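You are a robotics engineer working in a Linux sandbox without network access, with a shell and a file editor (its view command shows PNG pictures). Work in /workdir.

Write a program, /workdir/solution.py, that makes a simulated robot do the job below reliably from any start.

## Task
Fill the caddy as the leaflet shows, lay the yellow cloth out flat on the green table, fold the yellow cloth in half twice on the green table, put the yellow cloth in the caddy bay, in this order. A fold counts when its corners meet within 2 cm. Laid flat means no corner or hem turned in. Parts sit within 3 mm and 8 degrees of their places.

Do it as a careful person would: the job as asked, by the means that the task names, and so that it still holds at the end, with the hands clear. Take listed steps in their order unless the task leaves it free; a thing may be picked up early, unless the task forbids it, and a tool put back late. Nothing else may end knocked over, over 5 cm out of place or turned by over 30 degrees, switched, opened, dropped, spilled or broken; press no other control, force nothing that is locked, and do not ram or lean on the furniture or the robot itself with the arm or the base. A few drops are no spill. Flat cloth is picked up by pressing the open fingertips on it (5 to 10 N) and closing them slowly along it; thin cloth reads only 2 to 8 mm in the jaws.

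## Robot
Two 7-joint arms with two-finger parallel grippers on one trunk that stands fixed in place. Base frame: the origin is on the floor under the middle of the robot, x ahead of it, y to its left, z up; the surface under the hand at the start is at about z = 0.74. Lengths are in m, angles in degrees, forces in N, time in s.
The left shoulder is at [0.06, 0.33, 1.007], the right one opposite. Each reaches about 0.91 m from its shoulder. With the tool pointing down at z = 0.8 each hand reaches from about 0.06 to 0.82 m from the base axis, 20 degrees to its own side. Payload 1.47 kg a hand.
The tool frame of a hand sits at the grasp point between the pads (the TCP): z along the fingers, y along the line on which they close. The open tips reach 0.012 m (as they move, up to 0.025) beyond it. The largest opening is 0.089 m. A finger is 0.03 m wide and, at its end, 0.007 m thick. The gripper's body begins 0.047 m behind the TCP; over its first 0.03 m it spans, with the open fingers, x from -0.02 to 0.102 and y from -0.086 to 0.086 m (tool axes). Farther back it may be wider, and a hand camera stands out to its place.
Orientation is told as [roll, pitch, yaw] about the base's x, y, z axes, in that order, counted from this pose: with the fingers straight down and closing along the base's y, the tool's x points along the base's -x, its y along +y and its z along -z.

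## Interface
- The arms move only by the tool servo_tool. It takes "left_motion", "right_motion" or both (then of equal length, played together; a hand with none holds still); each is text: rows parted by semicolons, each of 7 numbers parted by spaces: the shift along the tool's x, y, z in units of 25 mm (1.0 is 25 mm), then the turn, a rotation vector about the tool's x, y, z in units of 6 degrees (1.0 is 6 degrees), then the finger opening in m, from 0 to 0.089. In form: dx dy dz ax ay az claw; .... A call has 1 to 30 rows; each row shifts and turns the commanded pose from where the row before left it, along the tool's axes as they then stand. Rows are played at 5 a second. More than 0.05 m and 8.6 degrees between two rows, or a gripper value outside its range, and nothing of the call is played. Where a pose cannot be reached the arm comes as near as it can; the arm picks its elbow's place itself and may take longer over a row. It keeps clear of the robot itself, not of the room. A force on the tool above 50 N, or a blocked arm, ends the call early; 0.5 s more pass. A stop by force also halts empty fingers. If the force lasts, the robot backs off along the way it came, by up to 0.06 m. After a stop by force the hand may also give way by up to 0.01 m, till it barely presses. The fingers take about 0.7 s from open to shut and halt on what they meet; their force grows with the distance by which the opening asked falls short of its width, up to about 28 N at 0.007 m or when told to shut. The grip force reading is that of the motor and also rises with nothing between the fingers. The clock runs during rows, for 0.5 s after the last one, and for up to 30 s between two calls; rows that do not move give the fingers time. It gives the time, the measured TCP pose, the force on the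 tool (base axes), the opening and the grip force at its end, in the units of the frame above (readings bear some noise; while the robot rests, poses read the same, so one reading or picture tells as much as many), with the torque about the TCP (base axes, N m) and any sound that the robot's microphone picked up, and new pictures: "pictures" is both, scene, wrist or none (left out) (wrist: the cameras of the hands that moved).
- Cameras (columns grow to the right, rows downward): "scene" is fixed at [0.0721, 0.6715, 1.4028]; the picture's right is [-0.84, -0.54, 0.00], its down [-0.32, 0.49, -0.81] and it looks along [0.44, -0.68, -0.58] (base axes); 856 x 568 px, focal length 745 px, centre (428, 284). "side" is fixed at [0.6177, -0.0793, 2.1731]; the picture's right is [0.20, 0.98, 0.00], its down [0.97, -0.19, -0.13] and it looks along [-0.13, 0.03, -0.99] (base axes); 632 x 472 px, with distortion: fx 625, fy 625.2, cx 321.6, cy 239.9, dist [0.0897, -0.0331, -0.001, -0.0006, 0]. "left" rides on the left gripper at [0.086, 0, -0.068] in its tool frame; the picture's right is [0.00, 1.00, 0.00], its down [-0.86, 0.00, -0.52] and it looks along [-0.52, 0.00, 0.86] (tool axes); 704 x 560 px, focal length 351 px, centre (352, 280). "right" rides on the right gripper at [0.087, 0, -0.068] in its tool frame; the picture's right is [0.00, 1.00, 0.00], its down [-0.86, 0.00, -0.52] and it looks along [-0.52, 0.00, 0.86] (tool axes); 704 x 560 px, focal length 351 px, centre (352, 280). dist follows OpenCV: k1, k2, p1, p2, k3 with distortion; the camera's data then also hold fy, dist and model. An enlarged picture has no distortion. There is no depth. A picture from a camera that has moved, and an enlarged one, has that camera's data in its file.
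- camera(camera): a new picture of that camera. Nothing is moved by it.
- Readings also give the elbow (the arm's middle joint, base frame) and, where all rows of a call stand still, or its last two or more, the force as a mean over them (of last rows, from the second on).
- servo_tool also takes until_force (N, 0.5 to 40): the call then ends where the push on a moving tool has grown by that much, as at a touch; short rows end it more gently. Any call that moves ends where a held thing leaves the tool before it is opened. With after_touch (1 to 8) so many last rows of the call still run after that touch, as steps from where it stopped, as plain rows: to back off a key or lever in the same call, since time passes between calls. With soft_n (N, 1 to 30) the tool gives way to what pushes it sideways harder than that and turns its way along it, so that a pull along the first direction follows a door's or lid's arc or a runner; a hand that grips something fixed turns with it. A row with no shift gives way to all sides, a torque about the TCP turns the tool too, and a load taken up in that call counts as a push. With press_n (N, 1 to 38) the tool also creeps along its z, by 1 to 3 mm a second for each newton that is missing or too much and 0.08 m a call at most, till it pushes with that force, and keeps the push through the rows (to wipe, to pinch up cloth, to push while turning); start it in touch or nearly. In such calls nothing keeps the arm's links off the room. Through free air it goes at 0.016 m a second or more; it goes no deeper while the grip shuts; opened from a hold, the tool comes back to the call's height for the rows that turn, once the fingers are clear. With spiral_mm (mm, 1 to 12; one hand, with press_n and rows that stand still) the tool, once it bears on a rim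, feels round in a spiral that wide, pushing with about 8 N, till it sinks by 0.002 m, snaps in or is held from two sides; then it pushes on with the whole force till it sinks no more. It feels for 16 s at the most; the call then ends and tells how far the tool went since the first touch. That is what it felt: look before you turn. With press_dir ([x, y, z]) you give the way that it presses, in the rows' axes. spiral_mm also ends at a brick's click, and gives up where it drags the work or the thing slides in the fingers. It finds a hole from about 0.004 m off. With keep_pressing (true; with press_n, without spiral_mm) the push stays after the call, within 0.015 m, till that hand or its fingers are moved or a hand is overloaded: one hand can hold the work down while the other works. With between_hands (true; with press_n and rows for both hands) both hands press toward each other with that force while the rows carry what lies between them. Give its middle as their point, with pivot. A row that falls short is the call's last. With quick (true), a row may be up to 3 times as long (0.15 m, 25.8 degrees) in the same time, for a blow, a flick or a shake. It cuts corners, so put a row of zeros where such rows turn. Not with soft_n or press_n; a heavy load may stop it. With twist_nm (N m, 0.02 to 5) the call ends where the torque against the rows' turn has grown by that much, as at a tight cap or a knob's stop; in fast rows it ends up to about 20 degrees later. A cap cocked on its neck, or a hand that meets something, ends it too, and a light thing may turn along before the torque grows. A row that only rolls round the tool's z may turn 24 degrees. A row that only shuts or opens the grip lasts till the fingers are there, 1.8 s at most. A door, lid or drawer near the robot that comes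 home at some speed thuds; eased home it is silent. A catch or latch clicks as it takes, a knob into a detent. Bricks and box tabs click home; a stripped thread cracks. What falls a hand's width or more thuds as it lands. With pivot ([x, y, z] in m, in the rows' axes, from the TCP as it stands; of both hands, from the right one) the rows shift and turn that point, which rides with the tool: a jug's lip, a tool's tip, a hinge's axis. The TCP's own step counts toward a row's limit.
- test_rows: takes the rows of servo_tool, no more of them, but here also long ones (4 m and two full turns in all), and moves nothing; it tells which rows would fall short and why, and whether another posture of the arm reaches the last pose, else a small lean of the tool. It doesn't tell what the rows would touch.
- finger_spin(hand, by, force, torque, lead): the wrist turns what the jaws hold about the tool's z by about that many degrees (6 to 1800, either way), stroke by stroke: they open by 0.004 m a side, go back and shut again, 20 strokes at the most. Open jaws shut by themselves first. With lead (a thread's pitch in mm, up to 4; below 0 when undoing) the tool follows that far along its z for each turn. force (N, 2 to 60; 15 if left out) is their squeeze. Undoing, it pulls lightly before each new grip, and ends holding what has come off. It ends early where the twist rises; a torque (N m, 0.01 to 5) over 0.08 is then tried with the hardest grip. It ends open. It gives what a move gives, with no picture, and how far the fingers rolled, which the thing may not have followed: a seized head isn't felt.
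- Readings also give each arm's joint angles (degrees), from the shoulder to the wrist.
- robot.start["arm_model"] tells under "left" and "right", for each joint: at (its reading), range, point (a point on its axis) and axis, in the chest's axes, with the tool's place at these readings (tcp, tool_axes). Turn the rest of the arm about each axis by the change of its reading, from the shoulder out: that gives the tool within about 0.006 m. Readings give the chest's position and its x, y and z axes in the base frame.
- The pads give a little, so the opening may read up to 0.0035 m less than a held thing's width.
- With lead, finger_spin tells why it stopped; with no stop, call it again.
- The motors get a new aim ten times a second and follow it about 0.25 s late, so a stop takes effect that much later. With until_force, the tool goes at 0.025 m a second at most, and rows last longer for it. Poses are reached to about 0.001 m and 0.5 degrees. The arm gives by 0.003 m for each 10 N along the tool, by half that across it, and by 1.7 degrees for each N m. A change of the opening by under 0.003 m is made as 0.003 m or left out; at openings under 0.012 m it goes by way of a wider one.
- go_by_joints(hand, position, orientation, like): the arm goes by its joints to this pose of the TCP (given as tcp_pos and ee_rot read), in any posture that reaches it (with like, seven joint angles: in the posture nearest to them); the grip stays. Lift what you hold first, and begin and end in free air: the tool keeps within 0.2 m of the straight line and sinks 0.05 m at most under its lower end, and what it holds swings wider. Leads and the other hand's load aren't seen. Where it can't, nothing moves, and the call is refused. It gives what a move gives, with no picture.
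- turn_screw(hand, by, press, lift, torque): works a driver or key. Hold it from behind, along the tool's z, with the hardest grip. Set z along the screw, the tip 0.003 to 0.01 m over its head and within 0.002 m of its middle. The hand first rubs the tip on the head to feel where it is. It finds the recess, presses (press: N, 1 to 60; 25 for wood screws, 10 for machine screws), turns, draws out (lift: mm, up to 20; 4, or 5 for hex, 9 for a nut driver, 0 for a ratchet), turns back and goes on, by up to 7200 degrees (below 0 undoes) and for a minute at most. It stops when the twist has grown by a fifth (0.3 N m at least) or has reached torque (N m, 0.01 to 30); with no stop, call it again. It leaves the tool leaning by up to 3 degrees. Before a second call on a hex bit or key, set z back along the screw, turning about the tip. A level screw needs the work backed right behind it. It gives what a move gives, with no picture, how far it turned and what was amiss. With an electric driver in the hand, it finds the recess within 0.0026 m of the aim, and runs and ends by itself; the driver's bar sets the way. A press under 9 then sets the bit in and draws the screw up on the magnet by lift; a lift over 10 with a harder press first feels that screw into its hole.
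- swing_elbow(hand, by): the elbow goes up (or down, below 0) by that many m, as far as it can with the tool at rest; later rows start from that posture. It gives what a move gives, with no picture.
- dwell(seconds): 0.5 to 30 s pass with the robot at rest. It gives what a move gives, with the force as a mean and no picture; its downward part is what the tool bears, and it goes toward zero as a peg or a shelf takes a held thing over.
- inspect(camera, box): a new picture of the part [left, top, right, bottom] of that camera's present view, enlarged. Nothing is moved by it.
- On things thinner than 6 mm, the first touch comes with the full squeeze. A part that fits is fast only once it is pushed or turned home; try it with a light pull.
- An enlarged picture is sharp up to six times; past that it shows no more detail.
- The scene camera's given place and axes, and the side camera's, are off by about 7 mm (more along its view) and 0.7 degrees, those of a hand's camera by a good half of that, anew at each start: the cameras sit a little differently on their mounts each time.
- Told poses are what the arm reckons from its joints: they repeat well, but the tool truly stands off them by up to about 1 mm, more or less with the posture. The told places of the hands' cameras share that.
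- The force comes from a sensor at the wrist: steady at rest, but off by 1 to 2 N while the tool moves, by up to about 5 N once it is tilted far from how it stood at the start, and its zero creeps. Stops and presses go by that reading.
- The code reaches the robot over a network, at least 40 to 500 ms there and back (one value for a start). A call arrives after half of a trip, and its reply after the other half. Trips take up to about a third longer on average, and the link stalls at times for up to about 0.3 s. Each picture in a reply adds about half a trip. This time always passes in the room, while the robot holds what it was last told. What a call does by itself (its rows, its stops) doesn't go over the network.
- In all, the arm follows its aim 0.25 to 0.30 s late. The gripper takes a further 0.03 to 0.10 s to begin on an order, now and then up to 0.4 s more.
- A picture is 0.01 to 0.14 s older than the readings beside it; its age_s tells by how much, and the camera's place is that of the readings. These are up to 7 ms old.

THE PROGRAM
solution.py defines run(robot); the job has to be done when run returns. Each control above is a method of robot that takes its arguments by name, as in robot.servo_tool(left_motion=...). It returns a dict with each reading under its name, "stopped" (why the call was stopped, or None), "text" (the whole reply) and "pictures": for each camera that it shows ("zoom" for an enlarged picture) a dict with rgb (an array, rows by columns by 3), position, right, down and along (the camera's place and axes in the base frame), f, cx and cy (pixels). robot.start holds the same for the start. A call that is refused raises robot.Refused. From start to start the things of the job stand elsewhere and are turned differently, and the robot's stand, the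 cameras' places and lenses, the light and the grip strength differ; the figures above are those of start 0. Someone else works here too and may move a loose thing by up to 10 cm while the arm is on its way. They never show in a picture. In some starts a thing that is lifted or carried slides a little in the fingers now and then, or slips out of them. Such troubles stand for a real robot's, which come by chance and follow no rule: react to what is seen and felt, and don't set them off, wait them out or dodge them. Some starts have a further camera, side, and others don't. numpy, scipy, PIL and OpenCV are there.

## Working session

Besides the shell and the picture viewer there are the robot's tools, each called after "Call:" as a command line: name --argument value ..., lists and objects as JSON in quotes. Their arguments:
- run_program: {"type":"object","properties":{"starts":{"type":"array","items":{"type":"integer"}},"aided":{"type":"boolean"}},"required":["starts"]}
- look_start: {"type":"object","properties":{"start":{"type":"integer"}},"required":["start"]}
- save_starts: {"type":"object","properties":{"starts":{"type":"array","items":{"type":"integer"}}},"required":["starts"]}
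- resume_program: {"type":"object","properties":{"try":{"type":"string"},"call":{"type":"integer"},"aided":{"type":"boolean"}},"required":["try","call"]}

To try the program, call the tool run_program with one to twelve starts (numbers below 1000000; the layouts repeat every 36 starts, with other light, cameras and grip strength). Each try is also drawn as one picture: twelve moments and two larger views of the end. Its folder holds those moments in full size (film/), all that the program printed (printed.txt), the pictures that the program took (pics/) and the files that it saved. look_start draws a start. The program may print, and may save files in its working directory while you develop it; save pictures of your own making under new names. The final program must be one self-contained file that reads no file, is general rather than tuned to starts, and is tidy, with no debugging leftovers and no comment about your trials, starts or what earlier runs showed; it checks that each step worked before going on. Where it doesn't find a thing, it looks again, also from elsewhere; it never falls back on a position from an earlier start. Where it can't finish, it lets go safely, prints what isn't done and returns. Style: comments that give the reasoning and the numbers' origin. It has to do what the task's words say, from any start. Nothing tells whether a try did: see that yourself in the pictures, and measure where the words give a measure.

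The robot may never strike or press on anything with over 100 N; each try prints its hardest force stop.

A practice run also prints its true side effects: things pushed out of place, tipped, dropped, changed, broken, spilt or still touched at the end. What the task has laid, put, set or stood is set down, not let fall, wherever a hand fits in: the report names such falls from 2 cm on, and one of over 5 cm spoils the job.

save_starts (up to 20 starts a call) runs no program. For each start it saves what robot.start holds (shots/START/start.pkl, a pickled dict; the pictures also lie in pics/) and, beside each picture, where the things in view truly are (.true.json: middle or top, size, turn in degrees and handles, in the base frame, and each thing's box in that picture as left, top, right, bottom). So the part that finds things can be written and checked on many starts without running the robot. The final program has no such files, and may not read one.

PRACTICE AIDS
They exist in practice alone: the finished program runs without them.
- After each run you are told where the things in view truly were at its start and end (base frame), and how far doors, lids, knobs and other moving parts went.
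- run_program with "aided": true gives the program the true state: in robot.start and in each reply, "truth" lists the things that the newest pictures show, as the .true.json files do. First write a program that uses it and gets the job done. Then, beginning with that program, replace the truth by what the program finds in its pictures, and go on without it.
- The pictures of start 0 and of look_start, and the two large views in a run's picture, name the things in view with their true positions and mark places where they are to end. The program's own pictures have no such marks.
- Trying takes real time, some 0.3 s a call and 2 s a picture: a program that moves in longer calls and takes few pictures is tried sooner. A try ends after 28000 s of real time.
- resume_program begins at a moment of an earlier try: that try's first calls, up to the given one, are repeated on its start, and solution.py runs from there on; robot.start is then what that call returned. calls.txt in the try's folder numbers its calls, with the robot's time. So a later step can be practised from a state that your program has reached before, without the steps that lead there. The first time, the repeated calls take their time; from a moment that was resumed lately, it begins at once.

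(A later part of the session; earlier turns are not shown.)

View /workdir/v/a.jpg

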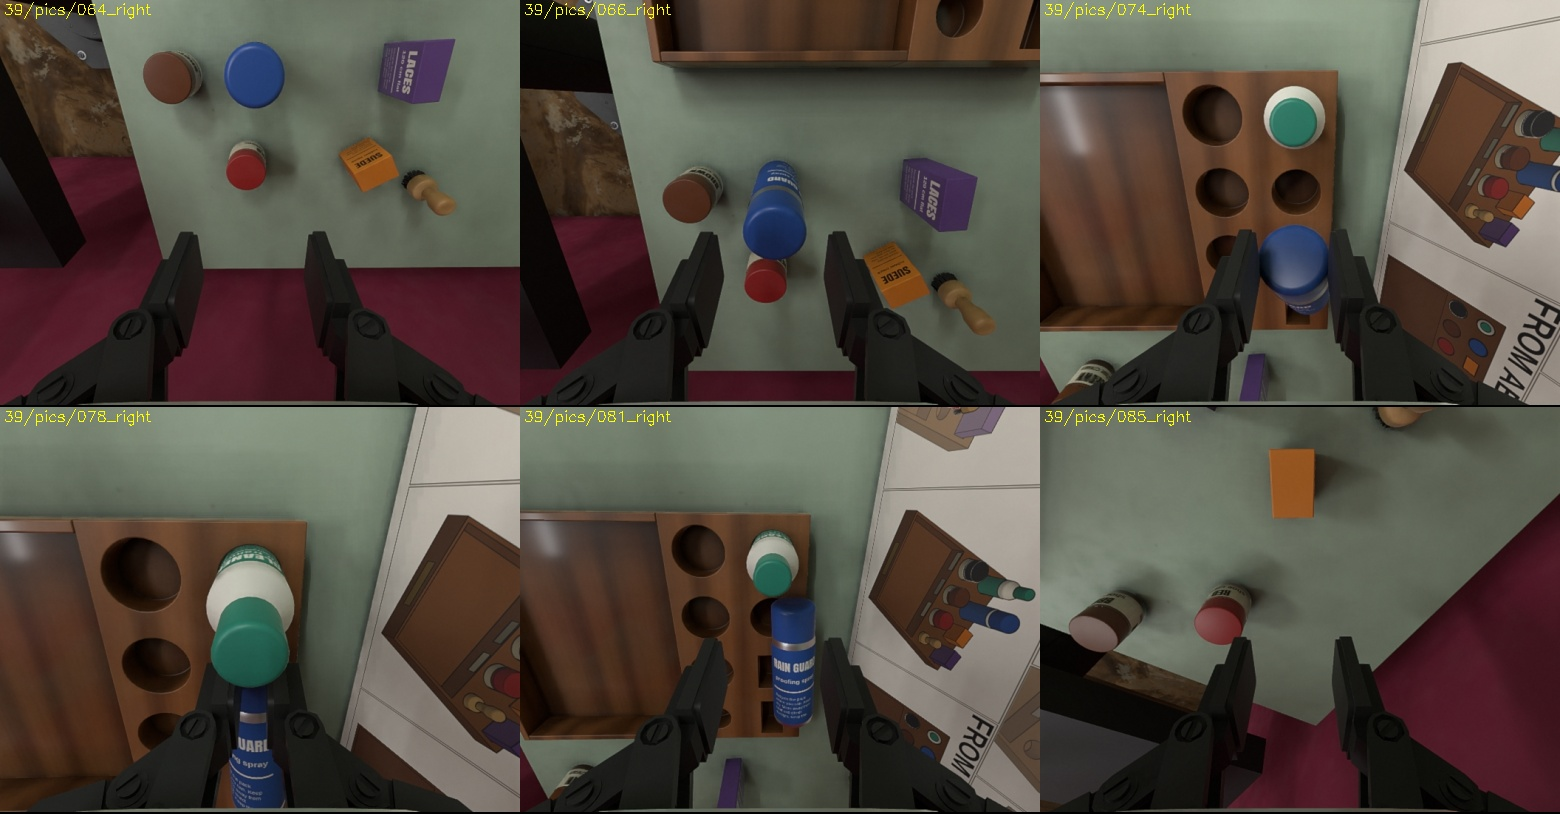

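```bash
cd /workdir && grep -n "def inhand" -A10 src/dbg.py; for f in $(grep -l "left the tool\|has left\|leaves" runs/*/log.txt); do echo "== $f"; grep -B3 -A4 "left the tool\|has left\|leaves" $f | cut -c1-100,200-420 | sed 's/position=.*like=[^]]*]//' | cut -c1-220; done | head -150
```

```text
36:def inhand(name,grasp,bench):
37-    t=SPY.truth.get(TN[name])
38-    if not t: return ''
39-    ps=bench.rig.pose('right'); s=Spot(t['centre'],0,t['centre'][2]-PARTS[name].height/2)
40-    return 'off%s tilt%s yaw%s'%(np.round(1000*(ps.p-grasp.pose(s,ps.yaw).p),1),t.get('tilt'),t['yaw'])
41-def show(o,name,pinches=(),marks=()):
42-    c=SPY.truth['wooden caddy']['centre'][:2]+np.array([-0.25,0.06]) if name[:3]!='bay' else SPY.truth['wooden caddy']['centre'][:2]+np.array([-0.25,-0.3])
43-    im=np.clip(o.view.from_above(o.view.image,c,(0.48,0.62),o.z)*1.3,0,255).astype(np.uint8); px=lambda q:tuple(int(v) for v in((np.array(q[:2])-c)*1000)[::-1])
44-    for v in o.vertices: cv2.circle(im,px(v.xy),3,(0,0,255),-1); cv2.putText(im,'%.0f'%(v.clean*10),px(v.xy-0.02*v.inward),0,0.7,(0,0,255),2)
45-    tc,op=cloth_truth()
46-    if tc is not None:
== runs/006_start0/log.txt
STRETCH 0.2521 0.2704 stopped in row 8 (left hand): the force on the tool changed by as much as was 
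  #58 143.7 servo_  l n1 p[0.33, 0.3956, 1.0952] r[0.1, -0.4, 90.0] F[-0.3, -0.5, 0.4] w0.0025 g3 j7
  #59 143.7 camera camera=scene
  #60 149.6 servo_  l n22 p[0.5851, 0.3955, 0.7714] r[-0.1, -0.2, 90.0] F[0.2, 0.2, 0.5] w0.0025 g4  STOP stopped in row 22 (right hand): the held thing left the tool; the commanded pose is now the measured one
== runs/012_start22/log.txt
  #100 142.9 servo_  r n1 p[0.5844, -0.4898, 0.7918] r[-0.1, 10.0, 90.1] F[-0.2, -0.2, 0.3] w0.0403 
  #101 142.9 camera camera=right
   grip black jar 0.53 (-1.1,-1.0) off[-0.6 -1.7  0.4] tilt0 yaw-153.0
  #102 144.8 servo_  r n2 p[0.5843, -0.4894, 0.8421] r[-0.1, 9.9, 90.1] F[0.1, 0.0, 0.0] w0.0199 g2 mmanded pose is now the measured one
TROUBLE black jar stopped in row 2 (right hand): the held thing left the tool; the commanded pose is 0.041, 0.05], 'yaw': -152.0, 'tilt': 0, 'foot_top_z': [0.74, 0.79]}
  #103 146.4 servo_  r n2 p[0.5843, -0.4893, 0.8419] r[-0.1, 9.9, 90.1] F[0.2, -0.1, 0.0] w0.0529 g0
  #104 147.7 servo_  r n2 p[0.5842, -0.4896, 0.8924] r[-0.1, 9.9, 90.2] F[0.1, -0.1, -0.1] w0.0529 g
  #105 149.6 go_by_ hand=right position=[0.6723634135681008, -0.6085179500668185, 1.03679005776775513.85769788410156, 0.0, 61.402754115339, 0.06714673746076107, 74.7331814019153, 65.28967045900437] r n1 p[0.6724, -0.609,
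  #106 151.2 servo_  r n2 p[0.6726, -0.6085, 1.0369] r[-8.9, 4.0, 89.9] F[0.1, 0.0, 0.3] w0.0888 g0 
== runs/014_start0/log.txt
  #126 251.5 servo_ press_n=7 press_dir=[0.2756373558169992, 5.45468606138711e-18, 0.961261695938318 -0.16  1.19]
  #127 253.4 servo_ until_force=5 l n4 p[0.4087, 0.2951, 0.766] r[-0.1, 0.1, -109.2] F[-0.1, 0.3, 0.ged by as much as was asked; the commanded pose now lies on the row's line, as far along as the tool got
  #128 260.0 servo_ press_n=7 press_dir=[0.0, 0.0, 1.0] l n5 p[0.4093, 0.295, 0.7664] r[0.0, 0.2, -1
  #129 261.2 servo_  l n2 p[0.4074, 0.2955, 0.7805] r[0.0, 0.2, -109.2] F[0.0, 0.2, 0.4] w0.0008 g0 0020 g28 j7=-107 e[ 0.22 -0.16  1.19] STOP stopped in row 2 (left hand): the held thing left the tool; the commanded pos
TROUBLE stopped in row 2 (left hand): the held thing left the tool; the commanded pose is now the me
  #130 263.0 servo_  l n5 p[0.4325, 0.3398, 0.7945] r[-0.1, 0.2, -109.2] F[0.1, 0.2, 0.1] w0.0008 g0
  #131 264.6 servo_  l n3 p[0.4321, 0.3396, 0.7945] r[-0.1, 0.2, -109.2] F[0.2, 0.3, 0.5] w0.0295 g0
  #132 265.7 servo_  l n2 p[0.4316, 0.3396, 0.8646] r[0.0, 0.2, -109.2] F[0.0, 0.4, 0.1] w0.0295 g0 
  #133 267.7 servo_  r n5 p[0.536, 0.1395, 0.7953] r[-0.2, -0.1, -10.7] F[-0.3, -0.6, -0.6] w0.0020 
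== runs/014_start27/log.txt
  #43 63.7 servo_  l n2 p[0.4704, 0.6063, 0.7792] r[-0.3, 0.1, -10.4] F[-0.4, -2.5, -0.5] w0.0023 g2.0017 g27 j7=37 e[ 0.19 -0.07  1.08]
  #44 63.7 camera camera=left
   GRIP [('right', 0.0017, 27.3), ('left', 0.0023, 28.4)] [[0.47, 0.34, 0.741], [0.449, 0.351, 0.741
  #45 67.4 servo_  l n15 p[0.3482, 0.4338, 1.0938] r[0.4, 0.3, -76.3] F[0.2, 0.3, -0.5] w0.0023 g28 0.0000 g20 j7=-16 e[ 0.15 -0.2   1.26] STOP stopped in row 14 (right hand): the held thing left the tool; the commanded 
TROUBLE stopped in row 14 (right hand): the held thing left the tool; the commanded pose is now the 
  #46 70.6 servo_  l n13 p[0.4318, 0.4334, 0.7943] r[0.1, 0.0, -76.1] F[-0.3, 0.4, -0.2] w0.0023 g28
  #47 72.2 servo_  l n3 p[0.4316, 0.4333, 0.7943] r[0.1, 0.0, -76.2] F[0.1, 0.3, -0.3] w0.0304 g0 j7
  #48 73.2 servo_  l n2 p[0.4311, 0.4327, 0.8639] r[0.2, 0.0, -76.2] F[0.3, -0.1, -0.6] w0.0304 g0 j
  #49 75.5 go_by_ hand=right position=[0.36089416920144923, -0.13974802427671074, 0.96] orientation=, -0.0019634396084573565, 62.053919071570014, -48.069466670661086] r n1 p[0.3606, -0.1398, 0.96] r[0.0, 0.1, -99.6] F[-0
== runs/014_start31/log.txt
  #70 121.4 servo_  l n2 p[0.5834, 0.318, 0.7787] r[-0.3, -0.3, -169.1] F[-0.2, -0.4, -0.1] w0.0009 
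  #71 121.4 camera camera=left
   GRIP [('left', 0.0009, 28.0)] [[0.669, 0.522, 0.741], [0.52, 0.474, 0.748], [0.586, 0.291, 0.75],
  #72 122.6 servo_  l n30 p[0.584, 0.318, 0.8069] r[-0.3, -0.2, -169.1] F[-0.1, -0.3, 0.2] w0.0000 gmanded pose is now the measured one
TROUBLE stopped in row 1 (left hand): the held thing left the tool; the commanded pose is now the me
  #73 123.5 servo_  l n1 p[0.5837, 0.3181, 0.8151] r[-0.3, -0.3, -169.1] F[-0.2, -0.2, 0.0] w0.0000 
  #74 125.3 go_by_ hand=left position=[0.6376896165023641, 0.27040890870010026, 1.0948376014920003] -0.00042394148145337765, 91.50886394797045, 5.890046096687519] l n1 p[0.6379, 0.2698, 1.0948] r[0.0, 0.0, 179.9] F[-0.2,
  #75 127.0 servo_  l n2 p[0.6376, 0.2702, 1.0946] r[0.0, -0.1, 179.9] F[-0.3, -0.2, -0.2] w0.0887 g
  #76 127.0 camera camera=left
== runs/022_start0/log.txt
  #88 165.8 servo_ press_n=6 press_dir=[0.0, 0.0, 1.0] l n3 p[0.6001, 0.3876, 0.7671] r[0.2, 0.2, 17
  #89 167.2 servo_  l n1 p[0.5994, 0.3875, 0.7665] r[0.2, 0.3, 178.2] F[-0.1, -0.2, 4.6] w0.0000 g230 g28 j7=-55 e[ 0.17 -0.08  1.13]
   SHUT [('right', 0.002, 28.1, 0.5), ('left', 0.0, 22.7, 4.6)]
  #90 168.5 servo_  l n4 p[0.5988, 0.3875, 0.7823] r[0.2, 0.3, 178.2] F[0.2, 0.1, 0.4] w0.0000 g22 j g28 j7=-54 e[ 0.16 -0.09  1.14] STOP stopped in row 4 (left hand): the held thing left the tool; the commanded pose is 
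   GRIP [('right', 0.002, 28.0, 0.026, 36), ('left', 0.0, 22.4, 0.026, 0)]
  #91 170.1 servo_  l n2 p[0.5986, 0.3875, 0.7819] r[0.2, 0.1, 178.2] F[0.4, -0.1, 0.3] w0.0400 g0 j
  #92 171.1 servo_  l n1 p[0.5986, 0.3763, 0.785] r[0.1, 0.1, 178.3] F[0.1, 0.5, 0.4] w0.0400 g0 j7=
  #93 172.8 servo_ until_force=5 l n4 p[0.5993, 0.3759, 0.7662] r[0.2, 0.1, 178.2] F[-0.5, -0.1, 2.9
== runs/022_start1/log.txt
  #137 251.3 servo_ press_n=6 press_dir=[0.0, 0.0, 1.0] l n3 p[0.5594, 0.5389, 0.7674] r[0.0, -0.3, 
  #138 257.0 servo_  l n1 p[0.56, 0.5389, 0.768] r[-0.4, -0.2, 93.4] F[-0.3, -0.8, 5.4] w0.0081 g6 j037 g6 j7=-2 e[ 0.25 -0.1   1.06]
   SHUT [('right', 0.0037, 6.5, 2.3), ('left', 0.0081, 6.2, 5.4)]
  #139 258.6 servo_  l n4 p[0.5588, 0.5389, 0.7866] r[0.0, -0.1, 93.4] F[0.0, 0.0, 0.1] w0.0000 g15 .0028 g5 j7=-2 e[ 0.25 -0.11  1.07] STOP stopped in row 4 (left hand): the held thing left the tool; the commanded pose 
   GRIP [('right', 0.0028, 4.9, 0.04, 27), ('left', 0.0, 14.8, 0.026, 0)]
  #140 260.0 servo_  l n2 p[0.5589, 0.5389, 0.7866] r[0.0, -0.1, 93.4] F[0.0, 0.1, 0.2] w0.0400 g0 j
  #141 260.9 servo_  l n1 p[0.547, 0.5375, 0.7851] r[-0.1, -0.1, 93.4] F[0.0, -0.1, 0.2] w0.0400 g0 
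  #142 262.3 servo_ until_force=5 l n4 p[0.5472, 0.5379, 0.7665] r[0.0, -0.1, 93.4] F[-0.2, -0.2, 2.
--
  #188 348.6 servo_ press_n=6 press_dir=[0.0, 0.0, 1.0] l n3 p[0.3502, 0.5429, 0.767] r[0.4, 0.0, -9
  #189 354.2 servo_  l n1 p[0.3508, 0.5417, 0.7673] r[0.4, 0.1, -90.6] F[0.6, -2.4, 6.5] w0.0028 g12 g27 j7=-53 e[ 0.17 -0.08  1.13]
   SHUT [('right', 0.0025, 27.2, 2.6), ('left', 0.0028, 11.5, 6.5)]
  #190 355.5 servo_  l n4 p[0.3494, 0.5421, 0.7866] r[0.2, 0.1, -90.5] F[-0.1, 0.0, 0.3] w0.0000 g0 5 g29 j7=-53 e[ 0.17 -0.09  1.14] STOP stopped in row 4 (left hand): the held thing left the tool; the commanded pose is
   GRIP [('right', 0.0025, 28.6, 0.04, 0), ('left', 0.0, 0.0, 0.026, 0)]
  #191 357.0 servo_  l n2 p[0.3493, 0.542, 0.7864] r[0.2, 0.1, -90.5] F[0.1, 0.1, 0.2] w0.0400 g0 j7
  #192 357.8 servo_  l n1 p[0.3611, 0.5422, 0.7847] r[0.1, 0.1, -90.5] F[0.1, 0.0, 0.0] w0.0400 g0 j
  #193 359.2 servo_ until_force=5 l n4 p[0.3614, 0.5424, 0.766] r[0.1, 0.1, -90.5] F[-0.1, -0.3, 1.7
== runs/022_start14/log.txt
  #62 96.9 servo_ press_n=6 press_dir=[0.0, 0.0, 1.0] l n3 p[0.638, 0.5711, 0.7666] r[0.3, 0.4, -132
  #63 98.1 servo_  l n1 p[0.6384, 0.5708, 0.7662] r[0.2, 0.0, -132.3] F[0.0, -0.8, 4.3] w0.0000 g23 20 g28 j7=-22 e[ 0.23 -0.09  1.08]
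   SHUT [('right', 0.002, 28.4, 5.5), ('left', 0.0, 22.6, 4.3)]
  #64 99.4 servo_  l n4 p[0.6363, 0.571, 0.7845] r[0.0, -0.2, -132.2] F[-0.3, -0.1, -0.3] w0.0000 g20.0020 g28 j7=-22 e[ 0.23 -0.1   1.09] STOP stopped in row 4 (left hand): the held thing left the tool; the commanded po
   GRIP [('right', 0.002, 27.7, 0.026, 36), ('left', 0.0, 22.0, 0.026, 0)]
  #65 100.8 servo_  l n2 p[0.6365, 0.571, 0.7848] r[0.0, -0.2, -132.2] F[-0.6, -0.2, 0.0] w0.0400 g0
  #66 101.6 servo_  l n1 p[0.6458, 0.5634, 0.7839] r[-0.1, -0.2, -132.2] F[0.0, -0.1, 0.3] w0.0400 g
  #67 103.2 servo_ until_force=5 l n4 p[0.6458, 0.563, 0.7662] r[0.0, -0.2, -132.2] F[0.3, -0.2, 1.9ed by as much as was asked; the commanded pose now lies on the row's line, as far along as the tool got
--
  #91 145.3 servo_ press_n=6 press_dir=[0.0, 0.0, 1.0] l n3 p[0.4384, 0.4296, 0.7664] r[0.2, -0.1, -
  #92 146.9 servo_  l n1 p[0.4387, 0.4293, 0.7661] r[0.1, -0.1, -97.3] F[-0.1, -0.5, 5.4] w0.0000 g2 g28 j7=-30 e[ 0.2  -0.14  1.19]
   SHUT [('right', 0.002, 27.9, 2.1), ('left', 0.0, 22.8, 5.4)]
  #93 148.1 servo_  l n4 p[0.4368, 0.4299, 0.7817] r[-0.1, -0.1, -97.3] F[-0.3, -0.1, 0.1] w0.0000 g020 g28 j7=-30 e[ 0.2  -0.14  1.19] STOP stopped in row 4 (left hand): the held thing left the tool; the commanded pose 
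   GRIP [('right', 0.002, 27.7, 0.026, 0), ('left', 0.0, 22.5, 0.026, 0)]
  #94 149.4 servo_  l n2 p[0.4367, 0.4299, 0.7817] r[-0.1, -0.1, -97.3] F[-0.5, 0.0, -0.2] w0.0400 g
  #95 150.2 servo_  l n1 p[0.4487, 0.4281, 0.7848] r[-0.2, -0.1, -97.2] F[-0.6, -0.2, -0.1] w0.0400 
  #96 151.6 servo_ until_force=5 l n4 p[0.4492, 0.4279, 0.766] r[-0.1, -0.1, -97.3] F[-0.1, -0.6, 2.
== runs/022_start19/log.txt
  #39 67.3 servo_ press_n=6 press_dir=[0.0, 0.0, 1.0] l n3 p[0.637, 0.3252, 0.7665] r[0.1, 0.1, -117
  #40 73.1 servo_  l n1 p[0.6375, 0.3256, 0.7658] r[0.2, 0.1, -117.7] F[-0.7, 0.5, 4.6] w0.0000 g23  g4 j7=32 e[ 0.23 -0.16  1.18]
   SHUT [('right', 0.0027, 4.3, 2.7), ('left', 0.0, 22.6, 4.6)]
  #41 74.6 servo_  l n4 p[0.6364, 0.3256, 0.7846] r[0.1, 0.1, -117.7] F[-0.3, 0.1, 0.0] w0.0000 g22  g4 j7=32 e[ 0.23 -0.16  1.18] STOP stopped in row 4 (left hand): the held thing left the tool; the commanded pose is no
   GRIP [('right', 0.0027, 3.9, 0.04, 0), ('left', 0.0, 22.0, 0.026, 0)]
  #42 76.2 servo_  l n2 p[0.6366, 0.3255, 0.7846] r[0.1, 0.1, -117.7] F[-0.1, 0.2, 0.1] w0.0399 g0 j
  #43 77.2 servo_  l n1 p[0.6255, 0.3312, 0.7847] r[0.1, 0.1, -117.7] F[0.1, 0.1, 0.0] w0.0399 g0 j7
  #44 78.7 servo_ until_force=5 l n4 p[0.6263, 0.3313, 0.7659] r[0.1, 0.1, -117.7] F[-0.3, 0.3, 0.6]
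--
  #89 176.2 servo_ press_n=6 press_dir=[0.0, 0.0, 1.0] l n3 p[0.3931, 0.3821, 0.7661] r[0.1, 0.2, -9
  #90 177.9 servo_  l n1 p[0.3931, 0.3823, 0.7661] r[0.5, 0.0, -91.2] F[0.6, -0.3, 3.6] w0.0008 g21  j7=-37 e[ 0.19 -0.17  1.22]
   SHUT [('right', 0.0021, 27.8, 3.5), ('left', 0.0008, 21.3, 3.6)]
  #91 179.2 servo_  l n4 p[0.3918, 0.3816, 0.7785] r[0.3, 0.0, -91.1] F[-0.4, 0.0, -0.1] w0.0000 g14021 g28 j7=-36 e[ 0.18 -0.17  1.23] STOP stopped in row 4 (left hand): the held thing left the tool; the commanded pose 
   GRIP [('right', 0.0021, 28.0, 0.026, 0), ('left', 0.0, 14.1, 0.026, 0)]
  #92 180.8 servo_  l n2 p[0.3922, 0.3817, 0.7788] r[0.3, 0.0, -91.1] F[-0.1, 0.0, -0.1] w0.0399 g0 
  #93 181.7 servo_  l n1 p[0.403, 0.3824, 0.7844] r[0.2, 0.0, -91.1] F[-0.1, -0.1, 0.1] w0.0399 g0 j
  #94 183.3 servo_ until_force=5 l n4 p[0.4036, 0.3824, 0.7658] r[0.3, 0.0, -91.1] F[-0.1, -0.2, 1.8
== runs/022_start22/log.txt
  #91 186.6 servo_ press_n=6 press_dir=[0.0, 0.0, 1.0] l n3 p[0.5129, 0.1454, 0.7662] r[0.3, 0.1, -9
  #92 188.2 servo_  l n1 p[0.5128, 0.1451, 0.7661] r[0.2, 0.2, -92.6] F[1.3, 0.3, 4.4] w0.0000 g20 j7 g25 j7=-67 e[ 0.21 -0.26  1.25]
   SHUT [('right', 0.0017, 24.9, 5.7), ('left', 0.0, 20.0, 4.4)]
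  #93 189.8 servo_  l n4 p[0.5112, 0.1457, 0.7833] r[-0.1, 0.3, -92.7] F[0.4, -0.1, -0.2] w0.0000 g20017 g25 j7=-67 e[ 0.21 -0.26  1.26] STOP stopped in row 4 (left hand): the held thing left the tool; the commanded pose
   GRIP [('right', 0.0017, 25.3, 0.026, 0), ('left', 0.0, 19.9, 0.026, 0)]
  #94 191.5 servo_  l n2 p[0.5111, 0.1457, 0.7832] r[-0.1, 0.3, -92.7] F[0.2, -0.2, -0.1] w0.0400 g0
  #95 192.5 servo_  l n1 p[0.5227, 0.145, 0.7842] r[-0.2, 0.3, -92.6] F[0.4, 0.1, 0.2] w0.0400 g0 j7
  #96 194.1 servo_ until_force=5 l n4 p[0.5233, 0.1447, 0.7662] r[-0.1, 0.3, -92.7] F[0.8, 0.0, 0.6]
--
   SHUT [('right', 0.002, 24.7, 5.0), ('left', 0.0017, 25.1, 5.0)]
  #147 309.5 servo_  l n4 p[0.7449, 0.1315, 0.7858] r[-0.1, 9.1, -178.4] F[-0.5, -0.5, -0.3] w0.0011w0.0017 g25 j7=104 e[ 0.19 -0.18  1.23]
   GRIP [('right', 0.0017, 25.1, 0.026, 36), ('left', 0.0011, 25.1, 0.026, 9)]
  #148 313.5 servo_  l n18 p[0.5451, 0.1462, 1.0958] r[0.2, -0.1, -109.7] F[0.0, -0.1, 0.0] w0.0000 .2] w0.0017 g25 j7=-41 e[ 0.1  -0.31  1.3 ] STOP stopped in row 16 (left hand): the held thing left the tool; the comman
TROUBLE stopped in row 16 (left hand): the held thing left the tool; the commanded pose is now the m
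  #149 318.8 go_by_ hand=left position=[0.42, 0.3, 1.06] orientation=[0.0, 0.0, 85.23635830927381] l462928862, -89.98510154325844] l n1 p[0.4203, 0.2998, 1.06] r[-0.1, 0.2, 85.4] F[0.1, -0.1, -0.2] w0.0000 g21 j7=-90 e[-
  #150 326.4 servo_  r n30 p[0.5921, -0.0531, 0.8173] r[0.0, -0.1, -179.9] F[-0.1, -0.1, -0.2] w0.00
  #151 327.7 servo_  r n2 p[0.5924, -0.1089, 0.773] r[0.0, -0.1, -180.0] F[-0.1, -0.1, 0.3] w0.0017 
  #152 329.4 servo_  r n3 p[0.5923, -0.1088, 0.773] r[0.0, -0.1, -179.9] F[0.1, -0.3, 0.1] w0.0137 g
--
  #182 390.9 servo_ press_n=6 press_dir=[0.0, 0.0, 1.0] l n3 p[0.6052, 0.0909, 0.7686] r[-0.1, -0.1,
  #183 392.3 servo_  l n1 p[0.6038, 0.0897, 0.7682] r[-0.1, -0.2, -70.8] F[-1.1, -1.5, 4.9] w0.0000  w0.0031 g25 j7=-35 e[ 0.24 -0.26  1.23]
   SHUT [('right', 0.0031, 24.8, 4.3), ('left', 0.0, 20.4, 4.9)]
  #184 393.8 servo_  l n4 p[0.6045, 0.0915, 0.7814] r[-0.1, 0.0, -70.7] F[0.1, -0.1, -0.2] w0.0000 g w0.0028 g25 j7=-35 e[ 0.24 -0.26  1.24] STOP stopped in row 4 (left hand): the held thing left the tool; the commanded 
   GRIP [('right', 0.0028, 25.1, 0.04, 0), ('left', 0.0, 20.6, 0.04, 0)]
  #185 395.5 servo_  l n2 p[0.6048, 0.0914, 0.7815] r[-0.1, -0.1, -70.7] F[0.3, -0.1, -0.2] w0.0400 
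  #186 396.5 servo_  l n1 p[0.5935, 0.0885, 0.7828] r[0.0, -0.1, -70.7] F[0.5, 0.0, -0.2] w0.0400 g0
  #187 398.2 servo_ until_force=5 l n4 p[0.5934, 0.0874, 0.7706] r[-0.2, -0.1, -70.7] F[0.5, -0.2, 2anged by as much as was asked; the commanded pose now lies on the row's line, as far along as the tool got
== runs/022_start3/log.txt
  #60 108.1 servo_ press_n=6 press_dir=[0.0, 0.0, 1.0] l n3 p[0.417, 0.4548, 0.7662] r[0.2, 0.1, -74
  #61 109.4 servo_  l n1 p[0.4172, 0.4548, 0.7659] r[0.4, 0.1, -74.6] F[-0.1, -0.9, 5.4] w0.0000 g220 g22 j7=-53 e[ 0.23 -0.11  1.1 ]
   SHUT [('right', 0.0, 22.2, 2.5), ('left', 0.0, 22.4, 5.4)]
  #62 110.7 servo_  l n4 p[0.416, 0.4545, 0.7786] r[0.2, 0.1, -74.6] F[-0.1, -0.6, -0.7] w0.0000 g230 g22 j7=-53 e[ 0.23 -0.11  1.11] STOP stopped in row 4 (left hand): the held thing left the tool; the commanded pose is
   GRIP [('right', 0.0, 21.9, 0.026, 9), ('left', 0.0, 22.7, 0.026, 0)]
  #63 112.2 servo_  l n2 p[0.4161, 0.4544, 0.7786] r[0.2, 0.1, -74.6] F[-0.2, -0.6, -0.4] w0.0400 g0 g0 j7=-53 e[ 0.23 -0.11  1.11]
  #64 113.0 servo_  l n1 p[0.4268, 0.458, 0.7847] r[0.2, 0.1, -74.6] F[-0.4, -0.5, -0.1] w0.0400 g0  g0 j7=-53 e[ 0.24 -0.11  1.1 ]
  #65 114.5 servo_ until_force=5 r n4 p[0.4903, 0.2572, 0.7682] r[-0.2, 9.0, -77.8] F[0.1, -0.1, 0.4
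--
  #257 489.7 servo_ press_n=6 press_dir=[0.0, 0.0, 1.0] l n3 p[0.6546, 0.2168, 0.7668] r[0.0, 0.2, 1
  #258 495.4 servo_  l n1 p[0.6546, 0.2163, 0.7661] r[0.0, 0.4, 174.8] F[-1.1, -0.9, 4.9] w0.0000 g2g6 j7=-98 e[ 0.25 -0.14  1.14]
   SHUT [('right', 0.0036, 5.7, 6.2), ('left', 0.0, 22.6, 4.9)]
  #259 496.8 servo_  l n4 p[0.6538, 0.217, 0.7843] r[0.0, 0.2, 174.7] F[-1.2, -0.7, -0.7] w0.0000 g232 g4 j7=-96 e[ 0.24 -0.14  1.15] STOP stopped in row 4 (left hand): the held thing left the tool; the commanded pose is
```

```bash
cd /workdir && cat src/50_bench.py; for f in runs/051_start58/log.txt runs/013_start7/log.txt; do grep -B7 -A12 "suede pack off\[.* 14\. \|tilt8 " $f | sed 's/position=.*like=[^]]*]//' | cut -c1-200; done
```

```text
# ---------------------------------------------------------------- what stands where, and ways round it

CAMERA = np.array([0.086, 0.0, -0.068])     # a hand camera's place in the tool frame


def tip_reach(opening):
    """The fingers swing on links: the tips lie 0.012 m beyond the TCP when wide open."""
    return TIP - 0.013 * (max(opening - 0.012, 0) / 0.077) ** 2


def hand_points(opening):
    """Points on the hand's outside, in the tool frame, measured in enlarged pictures of it."""
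    fingers = [(x, side * (opening / 2 + out), tip_reach(opening) - back) for side in (-1, 1) for x in (-0.015, 0, 0.015)
               for out, back in ((0, 0), (0.007, 0), (0.014, 0.008), (0.014, 0.025), (0.017, 0.044), (0.033, 0.054), (0.047, 0.068))]
    body = [(x, y, z) for x, z in ((-0.02, -0.045), (0.03, -0.045), (-0.033, -0.1), (0.036, -0.1))
            for y in np.linspace(-0.052, 0.052, 7)]
    fittings = [(x, y, z) for y in (-0.02, 0, 0.02) for x, z in
                ((-0.058, -0.08), (-0.04, -0.08), (0.055, -0.085), (0.072, -0.06), (0.09, -0.047), (0.11, -0.06), (0.11, -0.09))]
    return np.vstack([fingers, body, fittings] + [lifted(rim((0.06,), 8)[0], z) for z in (-0.17, -0.26)])


class Bench:
    """What has been seen on the table, and the moves that keep clear of it."""

    def __init__(self, rig):
        self.rig = rig
        self.caddy = self.leaflet = self.front = self.right_end = None
        self.spots = {}         # parts that stand on the table
        self.trust = {}         # how well each was seen there
        self.mirages = []       # places at which a close look did not show the part after all
        self.stowed = set()     # parts that sit in the caddy

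    def seat(self, name):
        return Spot(self.caddy.hole(name), self.caddy.angle, self.caddy.top - PARTS[name].depth)

    def gaps(self, points, without=None):
        """How far each point is from the things that stand on the table and from the wall
        (a little less than that near their edges)."""
        def solid(spot, half, top):
            d = np.abs(turned(points[:, :2] - spot.xy, -spot.angle))
            return np.maximum(np.hypot(*d.T) - half[0] if len(half) == 1 else (d - half).max(1), points[:, 2] - top)

        spots = {**self.spots, **{name: self.seat(name) for name in self.stowed}}
        gaps = [solid(s, PARTS[n].half, s.z + PARTS[n].height) for n, s in spots.items() if n != without]
        # The caddy's top is known to a millimetre, so the fingertips may come nearer to it.
        gaps.append(np.maximum(solid(self.caddy, CADDY_HALF, self.caddy.top - 0.008), self.caddy.in_bay(points)))
        if self.leaflet:
            back, side = turned(points[:, :2] - self.leaflet.xy, -self.leaflet.angle).T
            up = points[:, 2] - TABLE
            gaps.append(np.max([up * SHEET_UP[0] - back * SHEET_UP[2], np.abs(side) - SHEET_HALF, -back,
                                up - SHEET_LENGTH * SHEET_UP[2], back - SHEET_DEPTH], 0) - 0.005)
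        if self.right_end:
            gaps.append(points[:, 1] - (self.right_end - 0.085))    # the wall stands 0.09 m past the table's end
        return np.min(gaps, 0)

    def clearance(self, points, without=None):
        """The least gap of a hand's points, also from the arms' own feet (0.075 m in radius) and
        from the plate that these stand on, which is level with the table."""
        feet = min(np.hypot(*(points[:, :2] - shoulder[:2]).T).min() for shoulder in SHOULDER.values()) - 0.075
        plate = (np.abs(points) - (0.17, 0.49, TABLE)).max(1).min()
        return min(self.gaps(points, without).min(), feet, plate)

    def arm_clearance(self, hand, joints):
        """The housings stand up to 0.11 m round the elbow, 0.09 m round the forearm and 0.06 m round the wrist."""
        elbow, wrist = self.rig.arms[hand].forward(joints)[2][3:5]
        return (self.gaps(np.array([elbow, (elbow + wrist) / 2, wrist])) - (0.11, 0.09, 0.06)).min()

    def posture(self, hand, pose):
        """Joint angles for this pose at which the arm's links are free, or None."""
        joints = self.rig.arms[hand].solve(pose)
        return joints if joints is not None and self.arm_clearance(hand, joints) > 0.005 else None

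    def way(self, hand, goal, points, without=None):
        """Poses with their joint angles: up, across at the lowest level that clears everything
        (if need be by way of the free space near the shoulder), to above the goal."""
        arm, start = self.rig.arms[hand], self.rig.commanded(hand)
        # A way that starts nearer to something than the margin need only not get nearer still.
        best = (min(0.004, self.clearance(start.world(points[points[:, 2] < -0.04]), without) - 0.001), None)

        def raised(pose, level):
            """The pose with its lowest point up at the level, or as near to it as the arm reaches."""
            for lift in np.arange(max(0, level - pose.world(points)[:, 2].min()), -0.01, -0.01):
                higher = pose.at(pose.p[2] + max(lift, 0))
                joints = self.posture(hand, higher)
                if joints is not None:
                    return higher, joints
            return pose, self.rig.joints(hand) if pose is start else None

        def room(a, b):
            along = a + np.linspace(0, 1, 3 + int(np.abs(b - a).max() / 4))[1:, None] * (b - a)
            swept = np.vstack([tcp + points @ tool.T for tcp, tool, _, _ in map(arm.forward, along)])
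            return min(self.clearance(swept, without), swept[:, 2].min() - TABLE, self.arm_clearance(hand, (a + b) / 2) + 0.01)

        # A part whose place is not sure might stand anywhere.
        lowest = max([0.05] + [PARTS[n].height + 0.02 for n in set(PARTS) - self.stowed if self.trust.get(n, 0) < SURE])
        middle = start.mix(goal, 0.5)
        hub = SHOULDER[hand][:2] + 0.42 * towards(azimuth(hand, middle.p))
        for stops in ([], [Pose(hub, TABLE, middle.yaw)], [Pose(hub, TABLE, p.yaw, p.lean) for p in (start, goal)]):
            for level in np.arange(TABLE + lowest, TABLE + 0.3, 0.02):
                corners = [raised(pose, level) for pose in (start, *stops, goal)]
                if all(joints is not None for _, joints in corners):
                    gap = min(room(a[1], b[1]) for a, b in zip(corners, corners[1:]))
                    if gap >= 0.015:
                        return corners
                    best = max(best, (gap, corners), key=lambda b: b[0])
        return best[1]

    def travel(self, hand, goal, opening=None, load=None, without=None):
        """Takes the hand, with the points of its load, to the goal."""
        rig = self.rig
        # The fingers narrow on the way up, and widen only on the way down.
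        narrower = opening is not None and opening < rig.width(hand) - 0.003
        points = hand_points(opening if narrower else rig.width(hand))
        corners = self.way(hand, goal, points if load is None else np.vstack([points, load]), without)
        if corners is None:
            raise Trouble("there is no free way")
        if narrower or corners[0][0].p[2] > rig.commanded(hand).p[2] + 0.002:
            rig.check(rig.go({hand: corners[0][0]}, grip=opening if narrower else None))
        for pose, joints in corners[1:]:
            rig.check(rig.swing(hand, pose, joints))
        if corners[-1][0].p[2] > goal.p[2] + 0.001 or (opening is not None and opening != rig.asked[hand]):
            rig.check(rig.go({hand: goal}, grip=opening, settle=1))
        if not rig.is_at(hand, goal, 0.006):
            raise Trouble("the hand fell short")

    def viewpoint(self, hand, target, distance, yaw, pixel):
        """The least leaning pose, near this yaw, that shows the target at about this pixel
        (the fingers hide the rows past 330), or None."""
        cos, sin = towards(31.2)        # the camera looks in by this angle; its focal length is 351 px
        aside, down = (pixel[0] - 352) / 351, (pixel[1] - 280) / 351
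        spot = CAMERA + distance * unit([-sin - down * cos, aside, cos - down * sin])
        for turn in (0, 25, -25, 50, -50, 90, -90):
            for angle in range(0, 51, 5):
                pose = Pose((0, 0), 0, yaw + turn, angle * towards(azimuth(hand, target)))
                pose = pose.shifted(target - pose.world(spot))
                if (stretch_of(hand, pose) < ARM - 0.02 and self.clearance(pose.world(hand_points(WIDE))) > 0.02
                        and self.posture(hand, pose) is not None):
                    return pose
        return None

    def look_at(self, hand, target, distance, yaw, pixel=(352, 170), opening=WIDE):
        pose = self.viewpoint(hand, np.asarray(target, float), distance, yaw, pixel)
        if pose is None:
            raise Trouble("there is no place to look from")
        self.travel(hand, pose, opening)
        return self.rig.look(hand)
  #148 287.9 servo_ until_force=4 r n10 p[0.4611, -0.3736, 0.7982] r[0.1, 0.0, -102.7] F[-0.6, 0.2, 0.0] w0.0376 g0 j7=-83 e[ 0.14 -0.34  1.29]
  #149 289.3 servo_  r n1 p[0.4612, -0.3736, 0.7986] r[0.2, 0.0, -102.7] F[-0.2, 0.2, 0.6] w0.0260 g28 j7=-83 e[ 0.14 -0.34  1.29]
  #150 291.2 servo_  r n4 p[0.4605, -0.3735, 0.8284] r[0.2, 0.0, -102.7] F[-0.3, 0.0, 0.1] w0.0260 g28 j7=-84 e[ 0.12 -0.34  1.3 ]
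  #151 292.4 servo_  r n1 p[0.4609, -0.3742, 0.8691] r[0.2, 0.1, -102.7] F[-0.4, -0.3, -0.3] w0.0260 g28 j7=-84 e[ 0.09 -0.33  1.3 ]
  #152 297.4 go_by_ hand=right  r n1 p[0.7036, -0.0938, 0.8682] r[0.0, 0.0, 90.0] F[-0.6, 0.2, -0.2] w0.0260 g29 j7=110 e[ 0.3  -0.24  1.15]
  #153 298.8 servo_  r n2 p[0.7038, -0.0938, 0.8601] r[0.0, 0.0, 90.0] F[-0.4, 0.0, 0.7] w0.0260 g28 j7=110 e[ 0.31 -0.24  1.15]
  #154 298.8 camera camera=right
   INHAND suede pack off[ 0.8  4.2 23.5] tilt8 yaw90.0 0.0260
   CADDY [ 1.7024 -2.53  ] held [-0.1028 -3.5772] 0.2 0.0 9.5324
  #155 301.2 servo_ until_force=4 r n12 p[0.7038, -0.0938, 0.8601] r[-0.1, 0.0, 90.0] F[0.1, -0.4, 0.8] w0.0260 g27 j7=110 e[ 0.3  -0.24  1.15] STOP stopped in row 3 (right hand): the force on the too
   PUT suede pack short 0.0515
  #156 307.8 servo_ press_n=6 spiral_mm=4 press_dir=[-5.374520540119399e-19, 0.0017453283659017915, 0.9999984769132877] r n3 p[0.703, -0.0893, 0.8549] r[-0.6, -0.8, 90.2] F[0.0, -0.4, 1.7] w0.0260 g28
  #157 307.8 camera camera=right
   SPIRAL suede pack [-0.0026  0.0035  0.0463] off[ 0.   3.7 23.3] tilt9 yaw90.0
  #158 310.2 servo_  r n3 p[0.7026, -0.0896, 0.8794] r[-0.6, -0.8, 90.2] F[-0.3, -0.1, -0.8] w0.0260 g28 j7=110 e[ 0.3  -0.24  1.16]
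TROUBLE suede pack it did not go into its hole {'name': 'suede rubber pack', 'centre': [0.702, -0.093, 0.828], 'size': [0.038, 0.026, 0.06], 'yaw': 90.0, 'tilt': 9, 'foot_top_z': [0.795, 0.86]}
  #159 315.3 go_by_ hand=right  r n1 p[0.4605, -0.3742, 0.8684] r[-0.2, 0.1, -102.7] F[0.2, -0.2, -0.8] w0.0260 g28 j7=-84 e[ 0.09 -0.33  1.3 ]
  #160 316.9 servo_  r n3 p[0.4619, -0.3741, 0.8269] r[0.2, 0.0, -102.8] F[-1.4, -1.2, 7.0] w0.0260 g28 j7=-84 e[ 0.12 -0.34  1.3 ]
  #161 318.3 servo_ until_force=3 r n7 p[0.4609, -0.3738, 0.8264] r[0.0, 0.0, -102.7] F[-0.5, 0.0, 0.0] w0.0260 g28 j7=-84 e[ 0.12 -0.34  1.3 ] STOP stopped in row 2 (right hand): the force on the too
  #162 320.0 servo_  r n2 p[0.4611, -0.3739, 0.8264] r[0.0, 0.0, -102.7] F[-0.3, 0.2, 0.2] w0.0340 g0 j7=-84 e[ 0.12 -0.34  1.3 ]
```

```bash
cd /workdir && for f in runs/051_start58/log.txt runs/051_start39/log.txt; do echo == $f; grep -B5 -A3 "TROUBLE" $f | sed 's/position=.*like=[^]]*]//; s/ r\[[^]]*\]//; s/ j7=.*e\[[^]]*\]//' | cut -c1-190 | head -34; done; grep -h "grip [a-z]* [a-z]* [0-9]" runs/012*/log.txt | awk '{print $2,$3,$4}' | sort | awk '{k=$1" "$2; a[k]=a[k]" "$3} END{for(k in a)print k,a[k]}'
```

```text
== runs/051_start58/log.txt
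  #76 100.7 camera camera=right
   hover suede pack 0.98 (1.0,0.5,0.4)
  #77 103.5 servo_ until_force=4 r n10 p[0.6038, -0.6935, 0.7981] F[0.0, 0.0, 0.1] w0.0379 g0
  #78 104.8 servo_  r n1 p[0.604, -0.6936, 0.7985] F[0.0, -0.1, 0.6] w0.0260 g28
  #79 106.5 servo_  r n4 p[0.6038, -0.6935, 0.8289] F[-0.2, -0.1, 0.1] w0.0000 g22 STOP stopped in row 4 (right hand): the held thing left the tool; the commanded pose is now the measured on
TROUBLE suede pack stopped in row 4 (right hand): the held thing left the tool; the commanded pose is now the measured one {'name': 'suede rubber pack', 'centre': [0.604, -0.695, 0.77], 'siz
  #80 108.0 servo_  r n2 p[0.6038, -0.6935, 0.8289] F[-0.1, -0.1, 0.1] w0.0340 g0
  #81 109.2 servo_  r n3 p[0.6034, -0.6933, 0.8848] F[0.3, 0.1, -0.1] w0.0340 g0
  #82 113.7 go_by_ hand=right  r n1 p[0.6131, -0.6244, 0.9013] F[-0.1, 0.0, 0.1] w0.0340 g0
--
   CADDY [0.4964 0.7805] held [0.3623 0.8665] 0.0 0.0 17.0000
  #249 386.6 go_by_ hand=left  l n1 p[0.5864, 0.0733, 1.135] F[0.3, -0.1, 0.4] w0.0552 g0
  #250 388.1 servo_  l n2 p[0.5865, 0.0732, 1.1344] F[0.4, -0.1, 0.2] w0.0888 g0
  #251 388.1 camera camera=left
STATE 0.0841 0.9800 True 0.0057 True  [[0.774, -0.13, 0.756], [0.789, 0.16, 0.743], [0.495, 0.163, 0.741], [0.5, -0.134, 0.742]]
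TROUBLE smooth the cloth is out of reach
TROUBLE smooth the cloth is out of reach
  #252 389.8 servo_  l n1 p[0.5865, 0.0732, 1.1344] F[0.2, -0.2, 0.3] w0.0144 g0
  #253 391.2 go_by_ hand=left  l n1 p[0.533, -0.0951, 0.8153] F[-0.4, 0.0, 0.1] w0.0144 g0
  #254 392.2 servo_  l n2 p[0.5327, -0.0951, 0.8057] F[0.2, 0.1, -0.2] w0.0144 g0
  #255 393.2 servo_  l n1 p[0.5327, -0.0945, 0.7787] F[0.0, -0.2, 0.0] w0.0144 g0
  #256 394.5 servo_ until_force=5 l n3 p[0.533, -0.0951, 0.7668] F[0.5, -0.2, 0.7] w0.0144 g0
  #257 395.7 servo_ press_n=7 press_dir=[-1.084815109547011e-19, -0.02856754146089614, 0.9995918645001469] l n3 p[0.5347, -0.0962, 0.7665] F[-1.0, 1.1, 6.8] w0.0144 g0
  #258 399.1 servo_ press_n=7 press_dir=[-1.084815109547011e-19, -0.02856754146089614, 0.9995918645001469] l n14 p[0.5138, -0.1173, 0.7576] F[0.6, 1.1, 5.9] w0.0748 g2
  #259 400.4 servo_  l n2 p[0.5125, -0.1172, 0.8036] F[0.0, -0.2, 0.2] w0.0740 g0
TROUBLE iron the cloth is out of reach
  #260 401.8 servo_  l n1 p[0.5123, -0.1169, 0.8146] F[0.3, 0.2, 0.0] w0.0139 g0
  #261 404.0 go_by_ hand=left  l n1 p[0.7508, 0.1264, 0.8171] F[-0.3, 0.3, 0.3] w0.0139 g0
  #262 405.9 servo_  l n2 p[0.751, 0.1274, 0.8078] F[0.1, 0.0, 0.4] w0.0139 g0
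== runs/051_start39/log.txt
   hover red jar 0.90 (-0.3,0.6)
  #134 226.1 servo_ until_force=4 r n9 p[0.4548, -0.2794, 0.7894] F[0.1, 0.4, 0.1] w0.0533 g0
  #135 228.1 servo_  r n1 p[0.4544, -0.2794, 0.7894] F[-0.2, 0.4, -0.3] w0.0409 g26
  #136 229.8 servo_  r n4 p[0.4547, -0.2797, 0.8202] F[-0.3, 0.6, 0.4] w0.0325 g1
  #137 230.4 servo_  r n1 p[0.4546, -0.2798, 0.8193] F[0.3, 0.3, 0.1] w0.0000 g22 STOP stopped in row 1 (right hand): the held thing left the tool; the commanded pose is now the measured one
TROUBLE red jar stopped in row 1 (right hand): the held thing left the tool; the commanded pose is now the measured one {'name': 'red cream jar', 'centre': [0.454, -0.28, 0.765], 'size': [0.
  #138 232.1 servo_  r n2 p[0.4545, -0.2799, 0.8193] F[0.4, 0.4, 0.3] w0.0493 g0
  #139 233.6 servo_  r n3 p[0.4543, -0.2797, 0.874] F[0.3, 0.2, 0.0] w0.0493 g0
  #140 235.5 go_by_ hand=right  r n1 p[0.4303, -0.3458, 0.8906] F[0.4, 0.2, 0.0] w0.0493 g0
suede pack  0.00 0.73 0.78 0.80 0.80 0.82 0.83 0.85 0.87 0.87 0.90 0.93 0.95 0.97
brown jar  0.00 0.47 0.47 0.52 0.57 0.62 0.62 0.62 0.65
black jar  0.53 0.53 0.55 0.58 0.60 0.62 0.63 0.65 0.67 0.68 0.70 0.72 0.73
spray can  0.42 0.55 0.58 0.60 0.65 0.65 0.65 0.67 0.70 0.70 0.70
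lace pack  0.70 0.75 0.77 0.78 0.80 0.82 0.82 0.83 0.83 0.83 0.88 0.92
cleaner bottle  0.57 0.63 0.70 0.72 0.73 0.82 0.88 0.93 0.95 0.97 0.97 0.98
red jar  0.00 0.00 0.57 0.58 0.60 0.62 0.62 0.62 0.62 0.62 0.63
```

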